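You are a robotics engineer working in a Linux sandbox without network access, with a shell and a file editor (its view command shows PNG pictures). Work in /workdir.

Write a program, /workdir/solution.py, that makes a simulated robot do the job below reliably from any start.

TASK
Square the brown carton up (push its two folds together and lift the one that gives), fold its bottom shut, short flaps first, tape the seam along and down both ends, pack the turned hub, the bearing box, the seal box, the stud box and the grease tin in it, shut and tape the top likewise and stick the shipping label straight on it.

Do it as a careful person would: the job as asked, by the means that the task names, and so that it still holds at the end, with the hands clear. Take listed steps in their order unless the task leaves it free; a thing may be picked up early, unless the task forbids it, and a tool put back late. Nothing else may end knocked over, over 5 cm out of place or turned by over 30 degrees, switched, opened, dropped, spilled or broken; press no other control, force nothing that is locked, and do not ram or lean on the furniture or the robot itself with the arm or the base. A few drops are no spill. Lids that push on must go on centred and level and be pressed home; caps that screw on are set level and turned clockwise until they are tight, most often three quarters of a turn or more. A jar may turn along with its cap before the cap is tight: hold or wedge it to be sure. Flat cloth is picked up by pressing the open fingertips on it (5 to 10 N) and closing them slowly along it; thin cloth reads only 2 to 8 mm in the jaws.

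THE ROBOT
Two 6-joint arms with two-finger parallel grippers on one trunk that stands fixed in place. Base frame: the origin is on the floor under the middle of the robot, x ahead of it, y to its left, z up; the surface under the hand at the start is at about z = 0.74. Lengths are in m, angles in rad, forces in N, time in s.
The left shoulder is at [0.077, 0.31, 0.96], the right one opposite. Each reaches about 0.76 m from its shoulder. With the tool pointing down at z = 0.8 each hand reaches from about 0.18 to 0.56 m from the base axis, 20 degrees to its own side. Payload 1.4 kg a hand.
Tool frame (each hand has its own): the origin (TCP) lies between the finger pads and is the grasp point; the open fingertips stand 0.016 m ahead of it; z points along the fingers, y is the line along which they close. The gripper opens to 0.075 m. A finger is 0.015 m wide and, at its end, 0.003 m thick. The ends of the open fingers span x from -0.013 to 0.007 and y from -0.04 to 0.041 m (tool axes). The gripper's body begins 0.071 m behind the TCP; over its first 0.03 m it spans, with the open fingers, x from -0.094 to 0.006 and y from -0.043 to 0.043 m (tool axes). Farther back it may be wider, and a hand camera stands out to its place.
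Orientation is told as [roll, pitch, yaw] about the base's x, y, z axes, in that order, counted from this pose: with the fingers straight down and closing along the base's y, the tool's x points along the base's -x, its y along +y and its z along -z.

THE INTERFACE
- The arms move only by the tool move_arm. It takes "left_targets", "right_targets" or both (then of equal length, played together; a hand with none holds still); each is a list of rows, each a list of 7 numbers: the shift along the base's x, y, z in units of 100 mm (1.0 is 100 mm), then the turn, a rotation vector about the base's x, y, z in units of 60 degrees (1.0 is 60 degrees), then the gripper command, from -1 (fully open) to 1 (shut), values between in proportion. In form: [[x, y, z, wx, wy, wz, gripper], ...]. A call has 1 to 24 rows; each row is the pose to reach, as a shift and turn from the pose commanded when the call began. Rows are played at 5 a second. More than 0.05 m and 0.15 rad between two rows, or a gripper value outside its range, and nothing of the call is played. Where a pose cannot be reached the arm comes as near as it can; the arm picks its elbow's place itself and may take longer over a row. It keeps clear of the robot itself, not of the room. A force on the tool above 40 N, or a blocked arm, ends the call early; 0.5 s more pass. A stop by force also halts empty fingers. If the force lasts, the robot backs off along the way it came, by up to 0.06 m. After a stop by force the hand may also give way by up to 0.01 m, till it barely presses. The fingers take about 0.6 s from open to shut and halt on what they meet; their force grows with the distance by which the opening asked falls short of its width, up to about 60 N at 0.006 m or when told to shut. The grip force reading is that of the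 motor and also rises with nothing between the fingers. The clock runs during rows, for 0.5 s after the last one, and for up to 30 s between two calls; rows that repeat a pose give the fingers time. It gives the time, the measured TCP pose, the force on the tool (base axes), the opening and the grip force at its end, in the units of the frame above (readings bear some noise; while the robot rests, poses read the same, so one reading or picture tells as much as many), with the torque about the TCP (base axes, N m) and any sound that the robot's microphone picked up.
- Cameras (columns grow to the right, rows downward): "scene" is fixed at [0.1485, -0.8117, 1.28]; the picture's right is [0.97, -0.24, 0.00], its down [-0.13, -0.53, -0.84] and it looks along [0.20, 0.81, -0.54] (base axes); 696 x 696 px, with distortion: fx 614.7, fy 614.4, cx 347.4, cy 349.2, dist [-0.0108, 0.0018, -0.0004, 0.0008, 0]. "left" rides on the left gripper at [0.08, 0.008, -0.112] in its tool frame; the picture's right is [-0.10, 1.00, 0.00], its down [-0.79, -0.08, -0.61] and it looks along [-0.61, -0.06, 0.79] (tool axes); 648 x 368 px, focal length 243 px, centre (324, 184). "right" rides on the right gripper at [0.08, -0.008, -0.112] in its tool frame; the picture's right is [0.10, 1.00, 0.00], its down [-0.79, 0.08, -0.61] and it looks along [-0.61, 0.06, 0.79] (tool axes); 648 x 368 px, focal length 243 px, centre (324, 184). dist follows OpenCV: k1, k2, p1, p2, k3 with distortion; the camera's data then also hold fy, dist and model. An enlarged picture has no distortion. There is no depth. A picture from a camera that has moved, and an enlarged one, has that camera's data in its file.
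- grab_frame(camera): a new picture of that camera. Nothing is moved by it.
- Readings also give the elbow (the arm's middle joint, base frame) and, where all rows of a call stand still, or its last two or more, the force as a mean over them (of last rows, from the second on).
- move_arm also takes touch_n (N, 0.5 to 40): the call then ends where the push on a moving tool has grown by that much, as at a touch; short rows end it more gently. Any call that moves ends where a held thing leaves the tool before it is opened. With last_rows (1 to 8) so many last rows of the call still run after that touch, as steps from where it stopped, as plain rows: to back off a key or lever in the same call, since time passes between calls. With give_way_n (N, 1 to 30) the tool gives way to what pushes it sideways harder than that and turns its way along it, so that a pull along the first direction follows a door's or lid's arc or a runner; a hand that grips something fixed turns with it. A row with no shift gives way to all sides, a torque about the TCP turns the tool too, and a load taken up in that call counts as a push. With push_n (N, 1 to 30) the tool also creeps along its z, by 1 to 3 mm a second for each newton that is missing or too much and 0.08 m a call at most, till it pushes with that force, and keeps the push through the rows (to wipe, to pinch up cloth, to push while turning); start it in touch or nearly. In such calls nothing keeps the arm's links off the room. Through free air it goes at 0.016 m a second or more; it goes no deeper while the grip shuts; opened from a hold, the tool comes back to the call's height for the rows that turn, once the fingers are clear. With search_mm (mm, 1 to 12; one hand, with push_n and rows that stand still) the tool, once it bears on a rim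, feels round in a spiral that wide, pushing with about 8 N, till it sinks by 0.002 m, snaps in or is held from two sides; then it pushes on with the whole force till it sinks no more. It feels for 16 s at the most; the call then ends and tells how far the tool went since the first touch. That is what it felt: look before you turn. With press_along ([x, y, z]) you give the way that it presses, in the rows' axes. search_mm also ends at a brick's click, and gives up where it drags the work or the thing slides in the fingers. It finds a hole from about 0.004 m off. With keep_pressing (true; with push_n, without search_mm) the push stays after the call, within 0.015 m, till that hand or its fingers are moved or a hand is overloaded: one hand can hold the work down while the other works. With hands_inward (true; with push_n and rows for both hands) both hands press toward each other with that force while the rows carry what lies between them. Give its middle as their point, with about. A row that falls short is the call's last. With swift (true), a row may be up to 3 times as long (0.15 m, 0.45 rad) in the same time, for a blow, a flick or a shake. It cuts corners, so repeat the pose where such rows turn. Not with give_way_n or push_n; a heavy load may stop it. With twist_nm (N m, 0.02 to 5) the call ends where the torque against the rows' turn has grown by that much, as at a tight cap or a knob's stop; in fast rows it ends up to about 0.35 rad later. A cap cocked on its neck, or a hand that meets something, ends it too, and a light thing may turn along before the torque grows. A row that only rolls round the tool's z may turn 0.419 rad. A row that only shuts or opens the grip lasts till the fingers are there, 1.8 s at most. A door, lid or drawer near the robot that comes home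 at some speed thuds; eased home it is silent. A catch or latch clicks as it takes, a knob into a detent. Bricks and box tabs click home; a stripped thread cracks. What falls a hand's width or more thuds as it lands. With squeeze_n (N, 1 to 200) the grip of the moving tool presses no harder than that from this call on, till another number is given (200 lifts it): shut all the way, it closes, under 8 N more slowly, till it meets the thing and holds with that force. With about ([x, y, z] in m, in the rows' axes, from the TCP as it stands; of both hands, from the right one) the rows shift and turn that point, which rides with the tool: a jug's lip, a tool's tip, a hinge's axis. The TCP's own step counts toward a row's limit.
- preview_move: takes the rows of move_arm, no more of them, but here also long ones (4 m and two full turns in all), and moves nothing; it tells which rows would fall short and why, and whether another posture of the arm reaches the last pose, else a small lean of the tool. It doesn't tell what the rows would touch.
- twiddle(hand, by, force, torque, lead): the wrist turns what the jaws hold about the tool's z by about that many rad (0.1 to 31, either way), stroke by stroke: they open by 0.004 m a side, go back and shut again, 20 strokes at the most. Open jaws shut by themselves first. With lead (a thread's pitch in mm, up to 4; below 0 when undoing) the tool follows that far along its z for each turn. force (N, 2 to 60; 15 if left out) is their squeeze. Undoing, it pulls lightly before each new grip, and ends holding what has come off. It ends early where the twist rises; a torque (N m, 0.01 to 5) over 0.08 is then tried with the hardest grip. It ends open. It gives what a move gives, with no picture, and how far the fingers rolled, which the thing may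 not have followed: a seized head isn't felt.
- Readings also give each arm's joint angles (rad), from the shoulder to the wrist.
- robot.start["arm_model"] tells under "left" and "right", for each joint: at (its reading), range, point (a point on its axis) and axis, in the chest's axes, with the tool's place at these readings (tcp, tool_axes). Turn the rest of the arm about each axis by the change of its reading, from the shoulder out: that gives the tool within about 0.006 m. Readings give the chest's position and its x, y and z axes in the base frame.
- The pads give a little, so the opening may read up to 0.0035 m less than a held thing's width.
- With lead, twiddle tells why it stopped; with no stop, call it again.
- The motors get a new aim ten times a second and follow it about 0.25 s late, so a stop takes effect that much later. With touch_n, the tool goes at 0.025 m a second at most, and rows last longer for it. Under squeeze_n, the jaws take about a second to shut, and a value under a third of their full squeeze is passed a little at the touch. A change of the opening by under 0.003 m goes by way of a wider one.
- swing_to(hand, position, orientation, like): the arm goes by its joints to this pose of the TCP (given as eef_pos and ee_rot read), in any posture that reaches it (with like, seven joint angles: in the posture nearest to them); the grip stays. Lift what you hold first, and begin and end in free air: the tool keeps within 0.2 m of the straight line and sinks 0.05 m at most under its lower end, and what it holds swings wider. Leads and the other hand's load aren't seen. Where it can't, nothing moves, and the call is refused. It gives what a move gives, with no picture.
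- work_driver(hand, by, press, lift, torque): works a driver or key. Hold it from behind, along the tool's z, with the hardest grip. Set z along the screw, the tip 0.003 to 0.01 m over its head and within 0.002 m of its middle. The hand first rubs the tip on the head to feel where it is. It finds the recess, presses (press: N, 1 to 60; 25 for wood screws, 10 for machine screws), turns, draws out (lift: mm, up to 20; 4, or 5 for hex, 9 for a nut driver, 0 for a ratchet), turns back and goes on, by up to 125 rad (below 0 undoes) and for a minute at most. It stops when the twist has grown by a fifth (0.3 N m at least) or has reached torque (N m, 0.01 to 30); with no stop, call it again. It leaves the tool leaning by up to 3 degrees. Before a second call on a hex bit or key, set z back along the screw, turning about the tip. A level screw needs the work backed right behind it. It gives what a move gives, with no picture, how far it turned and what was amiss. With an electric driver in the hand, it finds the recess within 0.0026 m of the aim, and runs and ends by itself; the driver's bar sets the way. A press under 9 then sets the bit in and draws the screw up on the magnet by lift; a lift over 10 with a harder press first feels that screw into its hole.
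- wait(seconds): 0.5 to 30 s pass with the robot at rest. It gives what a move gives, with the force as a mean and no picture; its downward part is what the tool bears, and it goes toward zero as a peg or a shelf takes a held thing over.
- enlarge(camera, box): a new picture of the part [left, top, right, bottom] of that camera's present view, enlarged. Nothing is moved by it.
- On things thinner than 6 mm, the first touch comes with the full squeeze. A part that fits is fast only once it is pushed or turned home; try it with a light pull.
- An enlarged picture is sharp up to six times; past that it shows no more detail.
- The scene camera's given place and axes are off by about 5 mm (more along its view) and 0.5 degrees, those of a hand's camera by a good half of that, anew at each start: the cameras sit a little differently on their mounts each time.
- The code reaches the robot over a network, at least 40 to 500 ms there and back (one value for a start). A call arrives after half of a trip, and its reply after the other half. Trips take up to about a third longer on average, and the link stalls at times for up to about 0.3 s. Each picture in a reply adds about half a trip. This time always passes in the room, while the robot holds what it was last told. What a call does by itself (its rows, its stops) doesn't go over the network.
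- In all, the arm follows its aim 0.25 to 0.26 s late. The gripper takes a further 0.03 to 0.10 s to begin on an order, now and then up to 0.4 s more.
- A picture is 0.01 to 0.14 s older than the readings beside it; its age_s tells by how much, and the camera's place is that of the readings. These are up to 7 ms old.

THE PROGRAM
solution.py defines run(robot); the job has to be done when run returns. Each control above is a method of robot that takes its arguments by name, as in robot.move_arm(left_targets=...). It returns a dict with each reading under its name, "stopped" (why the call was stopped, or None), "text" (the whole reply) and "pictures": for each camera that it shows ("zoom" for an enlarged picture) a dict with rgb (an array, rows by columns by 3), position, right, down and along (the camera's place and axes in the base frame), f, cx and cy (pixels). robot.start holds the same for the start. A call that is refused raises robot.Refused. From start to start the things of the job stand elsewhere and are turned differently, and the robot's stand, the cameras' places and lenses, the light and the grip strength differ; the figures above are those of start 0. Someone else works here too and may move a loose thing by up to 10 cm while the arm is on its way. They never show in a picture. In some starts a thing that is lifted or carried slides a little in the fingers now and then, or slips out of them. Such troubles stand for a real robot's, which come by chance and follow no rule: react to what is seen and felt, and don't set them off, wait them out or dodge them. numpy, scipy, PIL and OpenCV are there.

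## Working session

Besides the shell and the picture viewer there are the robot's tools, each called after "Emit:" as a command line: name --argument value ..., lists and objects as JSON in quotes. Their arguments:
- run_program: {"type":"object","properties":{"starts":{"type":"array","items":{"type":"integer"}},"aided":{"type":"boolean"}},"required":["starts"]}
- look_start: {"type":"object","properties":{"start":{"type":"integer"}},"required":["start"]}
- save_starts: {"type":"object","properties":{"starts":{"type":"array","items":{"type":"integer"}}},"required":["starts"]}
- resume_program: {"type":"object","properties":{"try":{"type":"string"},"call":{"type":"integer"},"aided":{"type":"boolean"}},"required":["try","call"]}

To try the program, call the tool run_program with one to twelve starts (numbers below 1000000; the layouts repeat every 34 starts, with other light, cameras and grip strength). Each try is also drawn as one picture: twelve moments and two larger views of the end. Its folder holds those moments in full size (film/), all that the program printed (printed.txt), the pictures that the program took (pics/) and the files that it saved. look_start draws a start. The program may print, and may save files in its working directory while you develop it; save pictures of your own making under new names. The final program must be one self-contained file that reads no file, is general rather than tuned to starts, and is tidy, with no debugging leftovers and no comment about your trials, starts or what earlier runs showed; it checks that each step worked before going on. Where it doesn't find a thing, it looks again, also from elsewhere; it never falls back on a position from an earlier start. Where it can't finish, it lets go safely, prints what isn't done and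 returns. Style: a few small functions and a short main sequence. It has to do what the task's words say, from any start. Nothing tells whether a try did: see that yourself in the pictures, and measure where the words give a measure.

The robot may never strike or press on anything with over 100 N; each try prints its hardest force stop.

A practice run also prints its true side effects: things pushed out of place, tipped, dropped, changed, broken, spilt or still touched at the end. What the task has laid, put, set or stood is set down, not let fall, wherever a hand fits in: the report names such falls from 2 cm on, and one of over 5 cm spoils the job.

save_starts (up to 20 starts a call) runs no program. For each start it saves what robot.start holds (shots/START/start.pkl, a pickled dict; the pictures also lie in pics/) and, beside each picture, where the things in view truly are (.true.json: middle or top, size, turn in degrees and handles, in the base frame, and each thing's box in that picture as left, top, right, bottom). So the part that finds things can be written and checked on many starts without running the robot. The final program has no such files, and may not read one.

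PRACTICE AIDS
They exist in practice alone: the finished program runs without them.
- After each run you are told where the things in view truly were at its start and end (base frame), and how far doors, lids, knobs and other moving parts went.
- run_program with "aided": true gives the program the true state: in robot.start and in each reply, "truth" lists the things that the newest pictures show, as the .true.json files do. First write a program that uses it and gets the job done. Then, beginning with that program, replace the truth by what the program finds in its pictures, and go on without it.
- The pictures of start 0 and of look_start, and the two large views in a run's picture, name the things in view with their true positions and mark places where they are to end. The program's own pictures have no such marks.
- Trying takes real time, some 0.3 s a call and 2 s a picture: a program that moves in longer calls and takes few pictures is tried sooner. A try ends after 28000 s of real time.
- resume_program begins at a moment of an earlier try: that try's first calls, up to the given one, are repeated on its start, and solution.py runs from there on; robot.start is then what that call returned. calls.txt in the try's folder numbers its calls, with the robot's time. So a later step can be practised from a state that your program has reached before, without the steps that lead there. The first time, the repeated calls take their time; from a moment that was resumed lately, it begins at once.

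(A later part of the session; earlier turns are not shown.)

```bash
cd /workdir; cat dev/box.py
```

```text
def parked(arm):
    return Aim(arm.shoulder + (0.3, 0.2 * arm.shoulder[1], 0.06), facing(0, 20), OPEN)


def park(rig, *arms):
    rig.travel({arm: parked(arm) for arm in arms})


def arrive(rig, goals):
    before = rig.carton.spot
    rig.arrive(goals, 'carton', lambda: see_carton(rig).spot.off(before) > 0.025)
    return rig.carton


def withdraw(rig):
    """Draw the hands back and up from whatever they touch; a hand that has lost its load counts as empty."""
    for arm in rig.arms:
        if not len(arm.held) or arm.load[0] and arm.width < 0.008:
            arm.work_with(FINGERTIP)
            rig.grasp = rig.grasp if arm is rig.left else None
        back = arm.at + 0.01 * Z - 0.04 * arm.R[:, 2] * (not len(arm.held))
        arm.trim = np.zeros(6)
        with suppress(Upset):
            if not len(arm.held) and arm.aim.grip == SHUT and arm.width > 0.004:
                rig.go(arm, arm.at, grip=jaws(arm.width + 0.02), hold=2)
            rig.follow({arm: [Aim(arm.at), Aim(back), Aim(back + 0.06 * Z)][:3 if arm.at[2] < TABLE + 0.27 else 1]}, speed=0.08)


def until(rig, task, done, step, tries=5):
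    """Repeat a step till it has done its work."""
    for left in range(tries, -1, -1):
        try:
            if done():
                return
            if left:
                step()
        except Upset as trouble:
            log('note', task, trouble)  # DEV
            withdraw(rig)
            see_carton(rig, rig.carton, *rig.carton.variants())
    raise Stuck(f'could not {task}')


def drag_holds(rig, flat, goal):
    """For each arm, where on the flat carton and how a fingertip can drag it; and how easy that is."""
    near, holds, least = rig.others(('table', 'carton', *GOODS)), {}, np.inf
    for arm, places in zip(rig.arms, (((-0.06, 0), (-0.085, -0.04), (-0.085, -0.09)), ((0.17, 0), (0.13, 0)))):
        styles = [(uv, facing(heading(flat.toward(goal, 0.5)(*uv) - arm.shoulder), lean)) for lean in (32, 42, 50, 22, 10) for uv in places]
        holds[arm], ease = rig.easiest(arm, styles, lambda s: [Aim(spot(*s[0], z), s[1], SHUT) for spot in (flat, goal) for z in (0.013, 0.06)], near, 0.2)
        least = min(least, ease)
    return holds, least


def drag_flat(rig, goal):
    """Slide the flat carton under two fingertips."""
    L, R = rig.arms
    flat = rig.carton.base
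    holds = drag_holds(rig, flat, goal)[0]
    pull = lambda uv: 2.5 * (goal(*uv) - flat(*uv)) / max(np.linalg.norm(goal(*uv) - flat(*uv)), 0.02)
    aims = lambda spot, z, press=0, drag=0: {
        arm: Aim(spot(*uv, z), faced, SHUT, drag * pull(uv) - press * Z) for arm, (uv, faced) in holds.items()}
    both = lambda steps, **how: rig.follow({arm: [step[arm] for step in steps] for arm in holds}, **how)
    flat = arrive(rig, aims(flat, 0.06)).base
    both([aims(flat, 0.03)])
    rig.settle(L, R)
    both([aims(flat, 0.013), aims(flat, 0.013, 6)], speed=0.06, hold=1)
    both([aims(flat.toward(goal, s), 0.013, 6, 1) for s in np.linspace(0, 1, 6)], speed=0.07, hold=1)
    for _ in range(2):
        for arm in holds:
            rig.steer(arm, X, Y)
        both([aims(goal, 0.013, 6, 1)], hold=1)
    both([aims(goal, 0.013, 6), aims(goal, 0.016), aims(goal, 0.07)], speed=0.1)
    see_carton(rig, flat_carton(goal), flat_carton(flat))


def opening_hands(rig, flat, gaping):
    """How the left hand is to pin the lip and draw it back, how the right one is to lift the fold, and how easy that is."""
    L, R = rig.arms
    near = rig.others(('table', 'carton'))
    space = {0: room(rig, [flat.block((0.36, 0.27, 0.08), 0.076, 0.013)]) + 0.02}
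    if gaping:
        space = {back: room(rig, [flat.block((0.45, 0.245, 0.15), 0.032, 0.013 - back)]) - 0.02 for back in (0, 0.02, 0.04)}
    pins = [(facing(flat.heading + 90 - off, lean, -90), back) for back in space for off in (15, 25, 35, 45, 55)
            for lean in ((38, 34, 30, 42) if gaping else (28, 24, 33))]
    hooks = [facing(flat.heading + 175, lean, -90) for lean in (38, 33, 28, 23)]

    def eases(pin):
        faced, back = pin
        yield min(space[back], 30 * (flat(0.018, -0.102 - back)[0] - rig.low[0]) - 0.2)
        yield rig.ease(L, Aim(flat(0.018, -0.132, 0.02), faced, SHUT), near)
        yield from (rig.ease(L, Aim(flat(0.018, -0.105 - by), faced, SHUT, -14 * Z), near) for by in {0, back})
    pin, left = best_of(pins, eases, 0.08)
    hook, right = rig.easiest(R, hooks, lambda faced: [Aim(flat(u, -0.03, z), faced, jaws(0.04)) for u, z in ((0.3, 0), (0, 0.09))], near, 0.15)
    return *pin, hook, min(left, right)


def swing_open(rig):
    """Pin the lower flap with the left hand; the right pushes the right fold in and lifts it.

    Of a flat carton only a narrow lip can be pinned, so it is opened a little. Once it gapes, it is drawn
    clear of the things behind it and opened fully."""
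    L, R = rig.arms
    flat, wall = rig.carton.base, rig.carton.wall
    gaping = wall > 5
    arc = lambda angle, r: hinge + r * (sincos(angle)[0] * Z + sincos(angle)[1] * flat.a)
    pin, drawn, hook, ease = opening_hands(rig, flat, gaping)
    log('hook', np.degrees(np.arccos(-hook[2, 2])).round(), 'pin', np.degrees(np.arccos(-pin[2, 2])).round(), heading(pin[:, 2]).round(), drawn, round(ease, 2))  # DEV
    R.work_with(FINGERTIP - 0.02 * Y)
    hinge = flat(0.105, -0.03)
    flat = arrive(rig, {L: Aim(flat(0.018, -0.132, 0.06), pin, SHUT), R: Aim(arc(max(wall - 25, 0), 0.175) + 0.07 * Z, hook, jaws(0.04))}).base
    lip, hinge, n = flat(0.018, -0.132), flat(0.105, -0.03), flat.n
    fold = arc(max(wall - 25, 0), 0.175)
    rig.follow({L: [Aim(lip + 0.02 * Z)], R: [Aim(fold + 0.02 * Z)]}, speed=0.1)
    rig.settle(L, R)
    if gaping:
        lip[2], hinge[2] = rig.floors
        rig.follow({L: [Aim(lip + 0.012 * Z), Aim(lip + 0.028 * n + 0.01 * Z)], R: [Aim(arc(max(wall - 25, 2), 0.175))] * 2}, speed=0.05)
        rig.settle(L, within=0.002)
        lip = lip - drawn * n
        hold = lip + 0.03 * n + 0.002 * Z
        drawing = [Aim(hold + drawn * n, push=-7 * Z), Aim(hold, push=-7 * Z - 1.5 * n)]
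        rig.follow({L: drawing * (drawn > 0) + [Aim(hold, push=-14 * Z)]}, speed=0.03, spin=0.15, hold=1)
    else:
        rig.follow({L: [Aim(lip, push=-2 * Z)], R: [Aim(fold, push=-2 * Z)]}, speed=0.03, hold=1)
        lip[2], hinge[2] = rig.floors = L.at[2], R.at[2]
        rig.follow({L: [Aim(lip + 0.02 * Z), Aim(lip + 0.005 * Z)], R: [Aim(arc(0, 0.175) + 0.025 * Z)] * 2}, speed=0.04)
        rig.settle(L, within=0.001)
        hold = lip + 0.028 * n + 0.002 * Z
        rig.follow({L: [Aim(lip + 0.016 * n + 0.005 * Z), Aim(lip + 0.028 * n, push=n - 3 * Z), Aim(hold, push=n - 13 * Z)]},
                   speed=0.03, spin=0.15, hold=1)
    log('lip height', 1000 * (L.at[2] - lip[2]), rig.floors)  # DEV
    flat = see_carton(rig, rig.carton._replace(spot=rig.carton.spot.moved(0, (L.at - flat(0, -0.114)) @ n))).base
    hinge = flat(0.105, -0.03, hinge[2] - TABLE)
    inward = unit((L.at - arc(0, 0.15)) * (1, 1, 0))
    if gaping:
        steps = [(max(wall - 25, 2), 0.165, 0)] + [(angle, 0.139, 2) for angle in np.arange(max(wall - 10, 4), 66, 5)]
        steps += [(angle, 0.135, 3) for angle in range(70, 141, 10)]
        rig.follow({L: [Aim(hold, push=-14 * Z - 0.7 * push * inward) for _, _, push in steps],
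                    R: [Aim(arc(angle, r), push=push * inward) for angle, r, push in steps]}, speed=0.06, hold=1)
        shot(rig, 'max', flat(0, 0, .05))  # DEV
        rig.robot.wait(seconds=5)
        back = [arc(angle, 0.135) for angle in range(130, 69, -10)] + [arc(60, 0.15), arc(60, 0.17), arc(60, 0.2)]
    else:
        rig.follow({R: [Aim(arc(0, 0.17) + 0.02 * Z), Aim(arc(0, 0.17), push=-Z),
                        Aim(arc(0, 0.143), push=3 * inward - Z)]}, speed=0.04, hold=1)
        hinge = R.at - 0.148 * flat.a
        rig.follow({R: [Aim(arc(angle, 0.145), push=2.5 * inward) for angle in range(5, 36, 5)]}, speed=0.03, hold=5)
        shot(rig, 'gape', flat(0, 0, .05))  # DEV
        back = [arc(15, 0.148), arc(8, 0.165), arc(15, 0.18)]
    rig.follow({R: [Aim(at) for at in back], L: [Aim(hold, push=-13 * Z)] * len(back)}, speed=0.08)
    rig.follow({L: [Aim(L.at + 0.006 * Z - 0.003 * n), Aim(lip + 0.02 * Z), Aim(lip + 0.06 * Z)]}, speed=0.08)
    R.work_with(FINGERTIP)
    see_carton(rig, *map(rig.carton.opened, (75, 45, 15) if gaping else (12, 2)))


def square(rig):
    def step():
        if rig.carton.wall <= 5 and rig.carton.base.off(rig.opening) > 0.02:
            drag_flat(rig, rig.opening)
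        else:
            swing_open(rig)
    until(rig, 'square the carton up', lambda: rig.carton.wall > 62, step, 9)


class Carry:
    """A way to clamp the carton's end walls, lift it, roll it about its length and set it down as the goal shows.

    The left hand's two fingertips turn the carton; the right hand's tip is the pivot. One that stays lying is only slid."""

    def __init__(self, rig, carton, goal):
        self.carton, self.goal, self.roll = carton, goal, 90 * (carton.standing != goal.standing)
        self.lift = 0.025 if self.roll else 0.012 * goal.standing
        marks = [(0, 0.035), (1, 0.035)] + [(share, 0) for share in np.linspace(0, 1, 7)]
        middle = (carton.spot.heading + goal.spot.heading) / 2
        spins = sorted(range(-105, 121, 15), key=lambda spin: abs(spin - self.roll))
        pivots = lambda way, side: [(way + side * off, lean, spin) for off in (0, 15, 30, 45, 60) for lean in (60, 50, 70) for spin in (0, -45, 45, -90, 90)]
        styles = ([(0, lean, spin) for spin in spins for lean in (65, 75, 55, 88)] if self.lift else pivots(middle, 1), pivots(middle + 180, -1))
        near = [rig.others(['carton']) + [Block(spot(0, 0, z), spot.R, vec(0.098, 0.14, 0.14))]
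                for spot, _, z in (self.place(share) for share, _ in marks)]
        self.styles, self.ease = {}, np.inf
        for arm, choices in zip(rig.arms, styles):
            eases = lambda style: (rig.ease(arm, self.aim(arm, style, *mark), blocks) for mark, blocks in zip(marks, near))
            self.styles[arm], ease = best_of(choices, eases, 0.15)
            self.ease = min(self.ease, ease)

    def place(self, share):
        done = np.clip(1.5 * share - 0.25, 0, 1)
        sine, cosine = sincos(self.roll * done)
        height = self.carton.middle * cosine + self.goal.middle * sine + self.lift * min(1, 6 * share, 6 - 6 * share)
        return self.carton.spot.toward(self.goal.spot, done), self.roll * done, height

    def aim(self, arm, style, share, away=0.0, press=0.0):
        spot, turned, z = self.place(share)
        end = -1 if arm.name == 'left' else 1
        aim = Aim(spot(end * (LONG / 2 + away), 0, z), facing(*style), SHUT, -end * press * spot.a)
        if end < 0 < self.lift:
            return aim._replace(R=turn(spot.a, style[2] - turned) @ facing(spot.heading, style[1]), grip=jaws(0.06))
        return aim


def carry(rig, goal):
    way, force = Carry(rig, rig.carton, goal), 4.5 if rig.goods else 7
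    log('carry', list(way.styles.values()), '%.2f' % way.ease)  # DEV
    both = lambda steps, **how: rig.follow({arm: [way.aim(arm, style, *s) for s in steps] for arm, style in way.styles.items()}, **how)
    way.carton = arrive(rig, {arm: way.aim(arm, style, 0, 0.035) for arm, style in way.styles.items()})
    both([(0, 0.02)])
    rig.settle(*rig.arms)
    both([(0, 0.002), (0, 0, force)], speed=0.04, hold=1)
    try:
        both([(share, 0, force) for share in np.linspace(0, 1, 19)[1:]], speed=0.1, spin=0.5, hold=1)
        shot(rig, 'down', goal.spot(0, 0, .1))  # DEV
        both([(1, 0.002), (1, 0.035)], speed=0.05)
    except Upset as trouble:
        log('note carry', trouble)  # DEV
        withdraw(rig)
    see_carton(rig, goal, way.carton)


def bring(rig, station):
    """Have the standing carton at a station, its walls square; they may spring back a little."""
    def step():
        carry(rig, rig.carton._replace(spot=station, wall=90))
        slack.append(12)
    slack = [7]
    until(rig, 'move the carton', lambda: rig.carton.spot.off(station) < 0.03 and abs(rig.carton.wall - 90) < slack[-1], step, 4)


def roll_over(rig, station):
    """Give the carton a quarter turn about its length, so that the side toward the robot comes up."""
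    def step():
        goal = rig.carton.rolled(station)
        there, ease = rig.carton._replace(spot=station), Carry(rig, rig.carton, goal).ease
        cramped = rig.carton.spot.off(station) > 0.03 and ease < 0.1 and Carry(rig, rig.carton, there).ease > ease
        carry(rig, there if cramped else goal)
    was = rig.carton.standing
    until(rig, 'turn the carton over', lambda: rig.carton.standing != was, step, 4)


def flap_tip(hinge, out, angle, lever):
    """A point on a flap that is folded inward by an angle."""
    sine, cosine = sincos(angle)
    return hinge + lever * (cosine * Z - sine * out)


def short_aim(carton, arm, style, angle, effort=0.85, lever=0.06):
    """The aim for a fingertip on a short flap at an angle; it pushes inward, or outward if the effort is negative."""
    out, (sine, cosine) = carton.spot.a * (-1 if arm.name == 'left' else 1), sincos(angle)
    force = effort * (angle * effort >= 0) * min(2.5 + 0.058 * abs(angle), 7)
    faced = facing(heading(-out) + style[0], np.interp(angle, (0, 135), (style[1], 30)) if effort >= 0 else style[1] - 18, style[2])
    return Aim(flap_tip(carton.spot(0, 0.008, carton.rim) + 0.107 * out, out, angle, lever), faced, SHUT, -force * (cosine * out + sine * Z))


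def short_styles(rig, carton, poses=((-25,), (30,), (70,), (140,))):
    near = rig.others(['carton']) + [carton.spot.block((LONG - 0.01, WIDE - 0.01, carton.rim - 0.05))]
    return {arm: rig.easiest(arm, [(off, lean, roll) for off in offs for lean in (55, 45, 35) for roll in (0, -20, 20)],
                             lambda style: [short_aim(carton, arm, style, *pose) for pose in poses], near, 0.06)
            for arm, offs in zip(rig.arms, ((0, 10, 20), (0, -10, -20, -30, -40)))}


def work_short(rig, start, ready, bend, dwell, leave, outcomes):
    """Bend both short flaps at once, so that the pushes cancel, and keep them bent for a while."""
    styles = short_styles(rig, rig.carton, [ready] + bend[::2])
    log('fold', list(styles.values()))  # DEV
    aims = lambda pose: {arm: short_aim(rig.carton, arm, style, *pose) for arm, (style, _) in styles.items()}
    both = lambda poses, **how: rig.follow({arm: [aims(pose)[arm] for pose in poses] for arm in rig.arms}, **how)
    arrive(rig, aims(start))
    both([ready], speed=0.12)
    rig.settle(*rig.arms)
    both(bend, speed=0.06, spin=0.3, hold=1)
    rig.robot.wait(seconds=dwell)
    shot(rig, 'max', rig.carton.spot(0, 0, .1))  # DEV
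    both(leave, speed=0.1)
    see_carton(rig, *(rig.carton.bent((1, 3), angle) for angle in outcomes))


def fold_short(rig):
    """The short flaps spring back, so they are folded well past level."""
    bring(rig, rig.folding)
    first = min(rig.carton.flaps[1], rig.carton.flaps[3], 0)
    work_short(rig, (first - 15, 0, 0.11), (first - 25,), [(angle,) for angle in (*np.arange(first, 55, 15), 60, 80, 100, 120, 140)],
               6, [(120, 0), (90, 0), (60, 0), (30, 0), (15, 0, 0.1)], (88, 60, 20))


def spread_short(rig):
    """Bend the short flaps outward, so that a hand fits in."""
    bring(rig, rig.folding)
    first, idle = max(rig.carton.flaps[1], rig.carton.flaps[3], 0), -1e-3
    work_short(rig, (first + 20, idle, 0.11), (first + 30, idle), [(angle, -0.6) for angle in np.linspace(first, -80, 6)],
               2, [(-50, idle), (-20, idle), (10, idle), (10, idle, 0.11)], (-35, -10))


def long_aim(hinge, out, style, angle, lever=0.06):
    aside = np.interp(angle, (50, 90), (0, 0.025)) * np.cross(Z, out)
    faced = facing(heading(-out) + style[0], np.interp(angle, (0, 70), (style[1], 42)), style[2])
    return Aim(flap_tip(hinge, out, angle, lever) + aside, faced, SHUT)


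def long_styles(rig, carton):
    near = rig.others(['carton']) + [carton.spot.block((LONG - 0.01, WIDE - 0.01, carton.middle))]
    aims = lambda side: lambda style: [long_aim(carton.spot(0, 0.08 * side, carton.rim), side * carton.spot.n, style, angle) for angle in (-25, 30, 90)]
    styles = [(off, lean, roll) for off in (45, 55, 65, 35) for lean in (55, 45, 65) for roll in (0, -20, 20)]
    return {arm: rig.easiest(arm, styles, aims(side), near, 0.06) for arm, side in zip(rig.arms, (1, -1))}


def fold_long(rig):
    """Crease the far flap while the right hand backs the carton, then the near one while the left holds it down."""
    L, R = rig.arms
    bring(rig, rig.taping)
    styles, box = long_styles(rig, rig.carton), rig.carton.spot
    log('fold', list(styles.values()))  # DEV
    n, outs = box.n, {L: box.n, R: -box.n}
    hinges_of = lambda carton: {arm: carton.spot(0, 0, carton.rim + 0.003) + 0.08 * out for arm, out in outs.items()}
    aim = lambda arm, *pose: long_aim(hinges[arm], outs[arm], styles[arm][0], *pose)
    backing = lambda *pose: aim(R, *pose)._replace(R=facing(box.heading + 110, 55))

    def fold(worker, helper, hold, give, angle):
        out, force, lever, start = outs[worker], 4.5, 0.055, hinges[worker] - (helper.at @ n) * n
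        for _ in range(8):
            sine, cosine = sincos(angle)
            hinge = lambda: start + (helper.at @ n) * n - give * (0.3 + 0.7 * cosine) * out
            hinges[worker] = hinge()
            rig.follow({worker: [aim(worker, min(angle + 22, 90), lever)._replace(push=-force * (cosine * out + sine * Z))],
                        helper: [hold._replace(push=hold.push + force * cosine * out)]}, speed=0.06, hold=1)
            reach = worker.at - hinge()
            before, angle = angle, max(np.degrees(np.arctan2(-reach @ out, reach[2])), 0)
            log('note %.0f %.0f r%.3f' % (angle, force, np.hypot(reach @ out, reach[2])))  # DEV
            if angle > 80:
                return
            force = min(force + (2 if angle < before + 10 else 0.8), 13)
            lever = np.clip(lever + 0.6 * (0.058 - np.hypot(reach @ out, reach[2])), 0.035, 0.068)

    hinges, (near, far) = hinges_of(rig.carton), np.clip(rig.carton.flaps[[0, 2]], 0, 55)
    hinges = hinges_of(arrive(rig, {L: aim(L, far - 15, 0.11), R: backing(-50, 0.05)}))
    rig.follow({L: [aim(L, far - 25)], R: [backing(-45, 0.035)]}, speed=0.12)
    rig.settle(L, R)
    sine, cosine = sincos(far)
    rig.follow({L: [aim(L, far, 0.055)._replace(push=-2 * (cosine * n + sine * Z))],
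                R: [backing(near, 0.025)._replace(push=2 * cosine * n)]}, speed=0.05, hold=1)
    hinges[L] = hinges[L] + ((R.at - R.aim.at) @ n) * n
    fold(L, R, Aim(R.aim.at), 0.014, far)
    hinges[R] = hinges[L] - 0.16 * n
    pin = aim(L, 90)._replace(at=L.at, push=-(13 if rig.carton.flaps[4] > 45 else 10) * Z)
    rig.follow({L: [pin] * 2, R: [backing(-40, 0.045), aim(R, near - 15)]}, speed=0.08)
    fold(R, L, pin, 0.006, near)
    rig.robot.wait(seconds=4)
    shot(rig, 'folded', box(0, 0, .15), .35)  # DEV
    rig.follow({arm: [aim(arm, *pose) for pose in ((75,), (50,), (20, 0.1))] for arm in rig.arms}, speed=0.1)
    see_carton(rig, *(rig.carton.bent((0, 2), angles) for angles in ((50, 50), (10, 50), (10, 10))))


def fold_shorts(rig):
    until(rig, 'fold the short flaps', lambda: min(rig.carton.flaps[[1, 3]]) > 79, lambda: fold_short(rig), 4)


def fold_longs(rig):
    until(rig, 'fold the long flaps', lambda: min(rig.carton.flaps[[0, 2]]) > 41, lambda: fold_long(rig), 4)
```

```bash
cd /workdir; cat dev/eyes.py dev/see.py
```

```text
TABLE_TINT = vec(-0.185, 0.225)
Fit = namedtuple('Fit', 'numbers spread quality errors moves')
CAMERA_DOUBT = np.r_[np.tile([0.012, 0.015, 0.02, 0.04, 0.03, 0.05] + [0.003] * 3 + [0.0015] * 3 + [0.004] * 3, 2), [0.006] * 3, [0.009] * 3]
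CUBE = np.array([(x, y, z) for x in (-1, 1) for y in (-1, 1) for z in (-1, 1)], float)
BALL = np.array([v / np.linalg.norm(v) for v in np.mgrid[-1:2, -1:2, -1:2].reshape(3, -1).T if v.any()])
FINGER = np.array([(0.008, -0.002, 0.019), (-0.012, -0.002, 0.019), (0.008, 0.005, 0.019), (0.008, -0.002, -0.07),
                   (0.008, 0.028, -0.05), (-0.075, -0.002, -0.065), (-0.075, 0.03, -0.065)])
PALM = Block(vec(-0.044, 0, -0.085), np.eye(3), vec(0.052, 0.056, 0.018))


def ramp(value, low, high):
    return np.clip((value - low) / (high - low), 0, 1)


def cuboid(block):
    return block.at + (CUBE * block.half) @ block.R.T


def drum(spot, radius, low, high, u=0.0, v=0.0):
    """The corners of an upright cylinder."""
    return np.array([spot(u + radius * c, v + radius * s, z) for s, c in map(sincos, range(0, 360, 20)) for z in (low, high)])


class View(Camera):
    """A picture sorted by colour, with the part that the robot leaves open and the ways its camera may be off."""

    def __init__(self, picture, pivot, basis, doubt):
        super().__init__(picture)
        self.pivot, self.basis, self.doubt = pivot, basis, np.repeat(doubt, 3)
        logs = np.log(cv2.GaussianBlur(self.rgb.astype(np.float32), (0, 0), 0.6) + 4)
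        self.light, tint = logs.mean(axis=2), logs[..., ::2] - logs[..., 1:2]
        bluish = (np.abs(tint - TABLE_TINT) < 0.11).all(axis=2) & (self.light > 3.8)
        if bluish.mean() > 0.02:
            tint = tint + TABLE_TINT - np.median(tint[bluish], axis=0)
        self.light -= np.median(self.light[bluish]) if bluish.mean() > 0.02 else 4.6
        self.tint, self.maps, self.open = tint, {}, np.pad(np.ones_like(self.light)[3:-3, 3:-3], 3)

    def hide(self, points):
        """Leave out what lies behind the hull of these points."""
        points = points[(points - self.at) @ self.R[:, 2] > 0.02]
        if len(points) > 2:
            cv2.fillConvexPoly(self.open, cv2.convexHull(self.project(points).astype(np.int32)), 0)

    def share(self, colour):
        """How surely each pixel has this colour."""
        if colour not in self.maps:
            self.maps[colour] = COLOURS[colour](*np.moveaxis(self.tint, 2, 0), self.light).astype(np.float32)
        return self.maps[colour]

    def sees(self, points):
        return sample(self.open, self.project(points)) * ((points - self.at) @ self.R[:, 2] > 0.03)

    def moved(self, by):
        view, R = copy(self), Rot.from_rotvec(by[3:]).as_matrix()
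        view.at, view.R, view.pivot = self.pivot + R @ (self.at - self.pivot) + by[:3], R @ self.R, self.pivot + by[:3]
        return view


def hued(hue, spread, strength):
    def share(red, blue, light):
        off = np.abs((np.degrees(np.arctan2(blue, red)) - hue + 180) % 360 - 180)
        return ramp(off, spread + 6, spread - 6) * ramp(np.hypot(red, blue), 0.6 * strength, 1.4 * strength)
    return share


def table_like(red, blue, light):
    return ramp(np.hypot(red - 1.1 * TABLE_TINT[0], blue - 1.1 * TABLE_TINT[1]), 0.24, 0.12)


COLOURS = {'brown': hued(-52, 22, 0.18), 'red': hued(-5, 20, 0.45), 'yellow': hued(-80, 10, 0.5),
           'green': hued(-145, 25, 0.3), 'blue': hued(130, 20, 0.58), 'table': table_like,
           'thing': lambda *pixel: 1 - table_like(*pixel),
           'white': lambda red, blue, light: ramp(np.hypot(red, blue), 0.22, 0.12) * ramp(light, 0.15, 0.5),
           'grey': lambda red, blue, light: ramp(np.hypot(red, blue), 0.2, 0.1) * ramp(light, -0.7, -0.4),
           'dark': lambda red, blue, light: ramp(light, -0.05, -0.4)}


def first_hits(eye, rays, hulls):
    """Which hull each ray meets first (-1 for none), and how far along it."""
    depths = np.full((len(hulls) + 1, len(rays)), 1e3)
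    for k, hull in enumerate(hulls):
        slope = rays @ hull.equations[:, :3].T + 1e-12
        depth = -(hull.equations @ np.r_[eye, 1]) / slope
        enter, leave = np.where(slope < 0, depth, 0).max(axis=1), np.where(slope > 0, depth, 1e3).min(axis=1)
        depths[k + 1] = np.where(np.maximum(enter, 0) < leave, enter, 2e3)
    return depths.argmin(axis=0) - 1, depths.min(axis=0)


def contour(view, solids, hulls, spacing=0.006):
    """Points on the visible outlines of solids: as mixes of all corners, with pixel, normal and what lies to each side."""
    corners = np.vstack([points for points, _ in solids])
    rows, first = [], 0
    for k, hull in enumerate(hulls):
        front = hull.equations @ np.r_[view.at, 1] > 0
        for face, side in zip(*np.nonzero(front[:, None] & ~front[hull.neighbors])):
            i, j = np.delete(hull.simplices[face], side) + first
            if np.cross(corners[i] - view.at, corners[j] - view.at) @ (hull.points.mean(axis=0) - view.at) < 0:
                i, j = j, i
            count = int(np.linalg.norm(corners[i] - corners[j]) / spacing + 0.3)
            rows += [(k, i, j, (step + 0.5) / count) for step in range(count)]
        first += len(hull.points)
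    own, i, j, part = np.reshape(rows, (-1, 4)).T
    mix = np.eye(len(corners))[i.astype(int)] * (1 - part[:, None]) + np.eye(len(corners))[j.astype(int)] * part[:, None]
    points = mix @ corners
    pixel = view.project(points)
    along = view.project(points + 0.01 * (corners[j.astype(int)] - corners[i.astype(int)])) - pixel
    normal = along[:, ::-1] * (1, -1) / (np.linalg.norm(along, axis=1, keepdims=True) + 1e-9)
    seen = view.sees(points) > 0.5
    if not seen.any():
        return mix[seen], pixel[seen], normal[seen], own[seen], own[seen]
    mix, pixel, normal, own = mix[seen], pixel[seen], normal[seen], own[seen]
    inner, near = first_hits(view.at, view.rays(pixel - 0.05 * normal), hulls)
    outer, far = first_hits(view.at, view.rays(pixel + 2.5 * normal), hulls)
    colours = np.array([colour for _, colour in solids] + ['none'])
    seen = (inner == own) & (far > near + np.where(colours[inner] == colours[outer], 0.012, -0.001))
    return mix[seen], pixel[seen], normal[seen], inner[seen], outer[seen]


def sample(image, pixels):
    return map_coordinates(image, (pixels[..., 1], pixels[..., 0]), order=1, mode='nearest', prefilter=False)


def find_edges(view, solids, hulls, reach):
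    """For points on the outlines, where the picture has the edge that belongs there, and how clearly."""
    mix, pixel, normal, inner, outer = contour(view, solids, hulls)
    if not len(mix):
        return mix, pixel, normal, np.zeros(0)
    steps = np.arange(-reach - 3, reach + 3.1, 0.5)
    lines = pixel[:, None] + steps[:, None] * normal[:, None]
    drop = lambda values: uniform_filter1d(values[:, :-6] - values[:, 6:], 5, axis=1)
    colours = np.array([colour for _, colour in solids] + ['none'])
    clear = 0.6 * ramp(np.abs(drop(sample(view.light, lines))), 0.03, 0.3) * (reach < 7)
    for colour in set(colours[inner]):
        outline = (colours[inner] == colour) & (colours[outer] != colour)
        if outline.any():
            clear[outline] = drop(sample(view.share(colour), lines[outline]))
    clear, steps = clear * sample(view.open, lines)[:, 3:-3], steps[3:-3]
    best = (clear * (1 - 0.35 * np.abs(steps / reach))).argmax(axis=1)
    peak = np.maximum(clear - 0.7 * clear[np.arange(len(best)), best, None], 0) * (np.abs(steps - steps[best, None]) < 2.6)
    offset = peak @ steps / (peak.sum(axis=1) + 1e-9)
    return mix, pixel + offset[:, None] * normal, normal, ramp(clear[np.arange(len(best)), best], 0.15, 0.6)


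def fit(views, model, guess, doubt, reaches=(20, 12, 6, 4, 3), shared=0.0):
    """Adjust a model's numbers, and the cameras, till its outlines lie on the edges in the pictures.

    Gives the numbers, their spread, the share of the outline that was found and the cameras' shared errors."""
    count = len(guess)
    lift = np.hstack([np.vstack([view.basis for view in views]) * shared,
                      np.diag(np.concatenate([view.doubt for view in views]))]).reshape(len(views), 6, -1)
    x = np.zeros(count + lift.shape[2])
    for reach in reaches:
        numbers, moves = guess + doubt * x[:count], lift @ x[count:]
        solids = model(numbers)
        hulls = [ConvexHull(points) for points, _ in solids]
        edges = [find_edges(view.moved(move), solids, hulls, reach) for view, move in zip(views, moves)]
        clear = np.concatenate([edge[3] for edge in edges])

        def misses(solids, moves):
            corners = np.vstack([points for points, _ in solids])
            return np.concatenate([((view.moved(move).project(mix @ corners) - found) * normal).sum(axis=1)
                                   for view, move, (mix, found, normal, _) in zip(views, moves, edges)])

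        miss = misses(solids, moves)
        by_number = [(misses(model(numbers + step), moves) - miss) * 100 for step in np.diag(doubt) / 100]
        by_move = [(misses(solids, moves + step) - miss) * 1e4 for step in np.eye(6) / 1e4]
        by_move = np.einsum('kn,nkj->jn', by_move, np.repeat(lift, [len(edge[3]) for edge in edges], axis=0))
        slope, step = np.vstack([*by_number, by_move]), np.zeros(len(x))
        for width in np.geomspace(reach, reach / 4, 6):
            weight = clear / (1 + ((miss + step @ slope) / width) ** 2) ** 2 / (2 + reach ** 2 / 4)
            spread = np.linalg.inv((slope * weight) @ slope.T + np.eye(len(x)))
            step = -spread @ ((slope * weight) @ miss + x)
        x = x + step
    slack = [max(2, 0.002 * view.K[0, 0] / np.linalg.norm(solids[0][0][0] - view.at)) for view in views]
    found = clear * (np.abs(miss + step @ slope) < np.repeat(slack, [len(edge[3]) for edge in edges]))
    return Fit(guess + doubt * x[:count], doubt * np.sqrt(np.diag(spread)[:count]), found.sum() / (len(found) + 10),
               shared * x[count:count + len(CAMERA_DOUBT)], lift @ x[count:])


class Eyes:
    """The three cameras, with what is known of their errors: each arm's joints and mount, and the fixed one's place."""

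    def __init__(self, robot, arms):
        self.robot, self.arms, self.errors = robot, arms, np.zeros(len(CAMERA_DOUBT))
        self.usual = {arm: arm.levers(arm.solve(vec(0.38, arm.shoulder[1] / 2, 0.88), facing(0, 10))[0])[0] for arm in arms}
        self.scene = Camera(robot.start['pictures']['scene'])

    def view(self, picture, holder=None):
        basis, at = np.zeros((6, len(self.errors))), np.array(picture['position'], float)
        if holder:
            (pivot, R), (shifts, turns), none = holder.told, holder.levers(holder.q), np.zeros((3, 3))
            first = 15 * self.arms.index(holder)
            basis[:, first:first + 15] = np.block([[shifts - self.usual[holder], np.eye(3), R, np.cross(R.T, pivot - at).T],
                                                   [turns, none, none, R]])
            view = View(picture, pivot, basis, vec(0.0015, 0.006) * (1 + 0.5 * holder.load[0] + 0.3 * np.linalg.norm(holder.aim.push)))
            for side in (1, -1):
                view.hide(pivot + (FINGER * (1, side, 1) + side * holder.width / 2 * Y) @ R.T)
            view.hide(pivot + cuboid(PALM) @ R.T)
        else:
            basis[:, 30:] = np.eye(6)
            view = View(picture, at, basis, (0.0005, 0.0005))
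        view = view.moved(basis @ self.errors)
        for arm in self.arms:
            balls = arm.held if arm is holder else arm.balls(arm.q, jaws(arm.width))
            for ball in np.c_[arm.p + balls[:, :3] @ arm.R.T, balls[:, 3]] if arm is holder else balls:
                view.hide(ball[:3] + 1.1 * ball[3] * BALL)
        return view

    def hand(self, arm):
        return self.view(self.robot.grab_frame(camera=arm.name)['pictures'][arm.name], arm)

    def fixed(self):
        return self.view(self.robot.grab_frame(camera='scene')['pictures']['scene'])

    def close_up(self, at, size=0.5):
        """The fixed camera's view of a place, enlarged."""
        whole = vec(*self.scene.rgb.shape[1::-1])
        half = np.minimum(whole / whole.max() * size / 2 * self.scene.K[0, 0] / np.linalg.norm(at - self.scene.at), whole / 2)
        middle = np.clip(self.scene.project(at), half, whole - half)
        box = [int(v) for v in (*(middle - half), *(middle + half))]
        return self.view(self.robot.enlarge(camera='scene', box=box)['pictures']['zoom'])

    def learn(self, errors, views):
        """Take over newly found errors; gives the views set right."""
        self.errors = self.errors + errors
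        for k, arm in enumerate(self.arms):
            arm.offset = self.errors[15 * k:15 * k + 6]
            arm.shift = self.errors[15 * k + 6:15 * k + 9] - self.usual[arm] @ arm.offset
        return [view.moved(view.basis @ errors) for view in views]


LOOKOUTS = (((0.30, 0.22, 0.99, -5, 0, 0), (0.28, -0.52, 0.98, -15, 0, 0)),
            ((0.42, 0.16, 0.95, -65, 15, 0), (0.38, -0.42, 0.95, 60, 15, 0)),
            ((0.33, 0.02, 0.95, -35, 15, 35), (0.32, -0.30, 0.93, 0, 25, -30)),
            ((0.30, 0.30, 1.00, 0, 10, 0), (0.32, -0.06, 0.97, 25, 5, -10)),
            ((0.38, 0.20, 1.00, -15, 30, 0), (0.36, -0.49, 1.00, -32, 30, 0)))


def look_round(rig, up=0.0):
    """Views of the whole table from several sides; a hand that holds something stays where it is."""
    views = []
    for poses in LOOKOUTS:
        free = {arm: Aim(vec(*pose[:3]) + up * Z, facing(*pose[3:]), OPEN) for arm, pose in zip(rig.arms, poses) if not len(arm.held)}
        rig.travel(free)
        views += [rig.eyes.hand(arm) for arm in free]
    return views + [rig.eyes.fixed()]


def seek(rig, what, finder, at, arms):
    """What a finder makes of the views from here, or else of views from all round."""
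    for up in (None, 0.06, 0.1):
        if up and any(arm.aim.push.any() for arm in rig.arms):
            raise Upset(f'the {what} is hidden')
        views = look_round(rig, up) if up else [rig.eyes.close_up(at)] + [rig.eyes.hand(arm) for arm in arms]
        if what != 'carton':
            if up:
                note_carton(rig, find_carton(views, [rig.carton], False) or rig.carton)
            for view in views:
                view.hide(cuboid(rig.blocks['carton']))
        found = finder(views)
        if found is not None:
            return found
    raise Stuck(f'the {what} is not to be seen')


def note_carton(rig, carton):
    rig.carton, rig.blocks['carton'] = carton, carton.hull()
    check_carton(rig)  # DEV
    return carton


def see_carton(rig, *guesses):
    guesses = guesses or (rig.carton,)
    middle, loose = guesses[0].spot(0, 0, guesses[0].middle), np.any([guess.flaps[:4] != rig.carton.flaps[:4] for guess in guesses], axis=0)
    return note_carton(rig, seek(rig, 'carton', lambda views: find_carton(views, guesses, loose), middle, rig.arms))


def note_gun(rig, gun):
    rig.gun = gun
    rig.blocks.update(roll=gun.block((0.17, 0.125, 0.06), 0.068), handle=gun.block((0.14, 0.024, 0.046), -0.085, -0.017))
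    check_spot(rig, 'red tape gun', gun)  # DEV
    return gun


def see_gun(rig, guess):
    def finder(views):
        views[1].doubt[2] = 0.009
        return find_gun(views, around(guess, 0.13, 0.015), guess.heading + np.arange(-45, 46, 15))
    return note_gun(rig, seek(rig, 'tape gun', finder, guess.at, [rig.right]))


def note_label(rig, label):
    rig.label = label
    rig.blocks.update(feeder=label.block((0.123, 0.126, 0.079), 0.036), label=label.block((0.034, 0.066, 0.079), -0.035))
    check_spot(rig, 'shipping label', label.moved(degrees=-90))  # DEV
    return label


def see_label(rig, guess):
    finder = lambda views: find_label(views, around(guess, 0.12, 0.012), guess.heading + np.arange(-30, 31, 15))
    return note_label(rig, seek(rig, 'label', finder, guess.at, [rig.left]))


def label_views(rig, at):
    held, rig.left.held = rig.left.held, rig.left.held[:0]
    views = [rig.eyes.close_up(at, 0.3), rig.eyes.hand(rig.right)]
    rig.left.held = held
    return views


def see_held_label(rig, guess, z):
    """Where the label hangs over the table, as the left hand holds its near end at a height."""
    label, quality = fit_label(label_views(rig, guess(0, 0, z)), guess, z, 26, 8)
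    log('note held label q%.2f' % quality, ((label.at - guess.at) @ guess.R * 1000).round(), round(label.heading - guess.heading, 1)); check_spot(rig, 'shipping label', label.moved(degrees=-90))  # DEV
    if quality < 0.25:
        rig.left.work_with(FINGERTIP)
        raise Upset('the label is not in the hand')
    return label


def see_laid_label(rig):
    guess, z = see_carton(rig).spot.moved(0, LABEL_BERTH), rig.carton.rim + 0.002
    label, quality = fit_label(label_views(rig, guess(0, 0, z)), guess, z, 0, 1)
    log('note laid label q%.2f' % quality, ((label.at - guess.at) @ guess.R * 1000).round(), round(label.heading - guess.heading, 1), TRUTH.get('shipping label'), TRUTH.get('brown carton', {}).get('yaw'))  # DEV
    if quality < 0.3:
        raise Stuck('the label is not to be seen on the carton')
    return label


def note_good(rig, name, spot):
    rig.goods[name], rig.blocks[name] = spot, spot.block(GOODS[name])
    check_spot(rig, name, spot)  # DEV
    return spot


def open_places(rig, places, but=()):
    """Those of the places that lie on the free table and on no known thing."""
    return clear_of(within(places, rig.low + 0.015, rig.high - (0.045, 0.015)), rig.others(('table', 'label', *but)))


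def see_good(rig, name, guess, arm):
    def finder(views):
        places = around(guess, 0.13, 0.008) if len(views) < 4 else table_places(0.012)
        return find_good(views, name, open_places(rig, places, [name]))
    return note_good(rig, name, seek(rig, name, finder, guess.at, [arm]))


def take_stock(rig, views):
    """Set the cameras and arms right by the flat carton's outline and find all things; tells whether all were found."""
    carton, found = find_flat(views)
    log('flat q %.2f' % found.quality)  # DEV
    if found.quality < 0.55:
        return False
    views = rig.eyes.learn(found.errors, views)
    rig.note(rig.reply)
    for arm in rig.arms:
        arm.reset(OPEN)
    gun = find_gun(views, table_places(0.02), range(-180, 180, 15))
    label = find_label(views, table_places(0.015), range(-45, 46, 15))
    if gun is None or label is None:
        return False
    note_carton(rig, carton), note_gun(rig, gun), note_label(rig, label)
    rig.low, rig.high = free_table(views, carton.spot, [carton.hull(), label.block((0.15, 0.12, 0.07), 0.02)])
    rig.blocks['table'] = Block(vec(rig.low[0] + 0.4, 0, TABLE - 0.1), np.eye(3), vec(0.4, 1, 0.1))
    rig.blocks['leaflet'] = Block(vec(rig.high[0] + 0.145, 0, TABLE + 0.1), turn(Y, 20), vec(0.1, 1, 0.18))
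    log('table', rig.low, rig.high)  # DEV
    for name in PAINT:
        spot = find_good(views, name, open_places(rig, table_places(0.012), [name]))
        if spot is None:
            return False
        note_good(rig, name, spot)
    return True


def survey(rig):
    first = [rig.eyes.view(rig.robot.start['pictures'][name], arm) for name, arm in (('scene', None), ('left', rig.left), ('right', rig.right))]
    if not (take_stock(rig, first + look_round(rig)) or any(take_stock(rig, look_round(rig, up)) for up in (0.0, 0.04))):
        raise Stuck('not all things of the job are to be seen')
```

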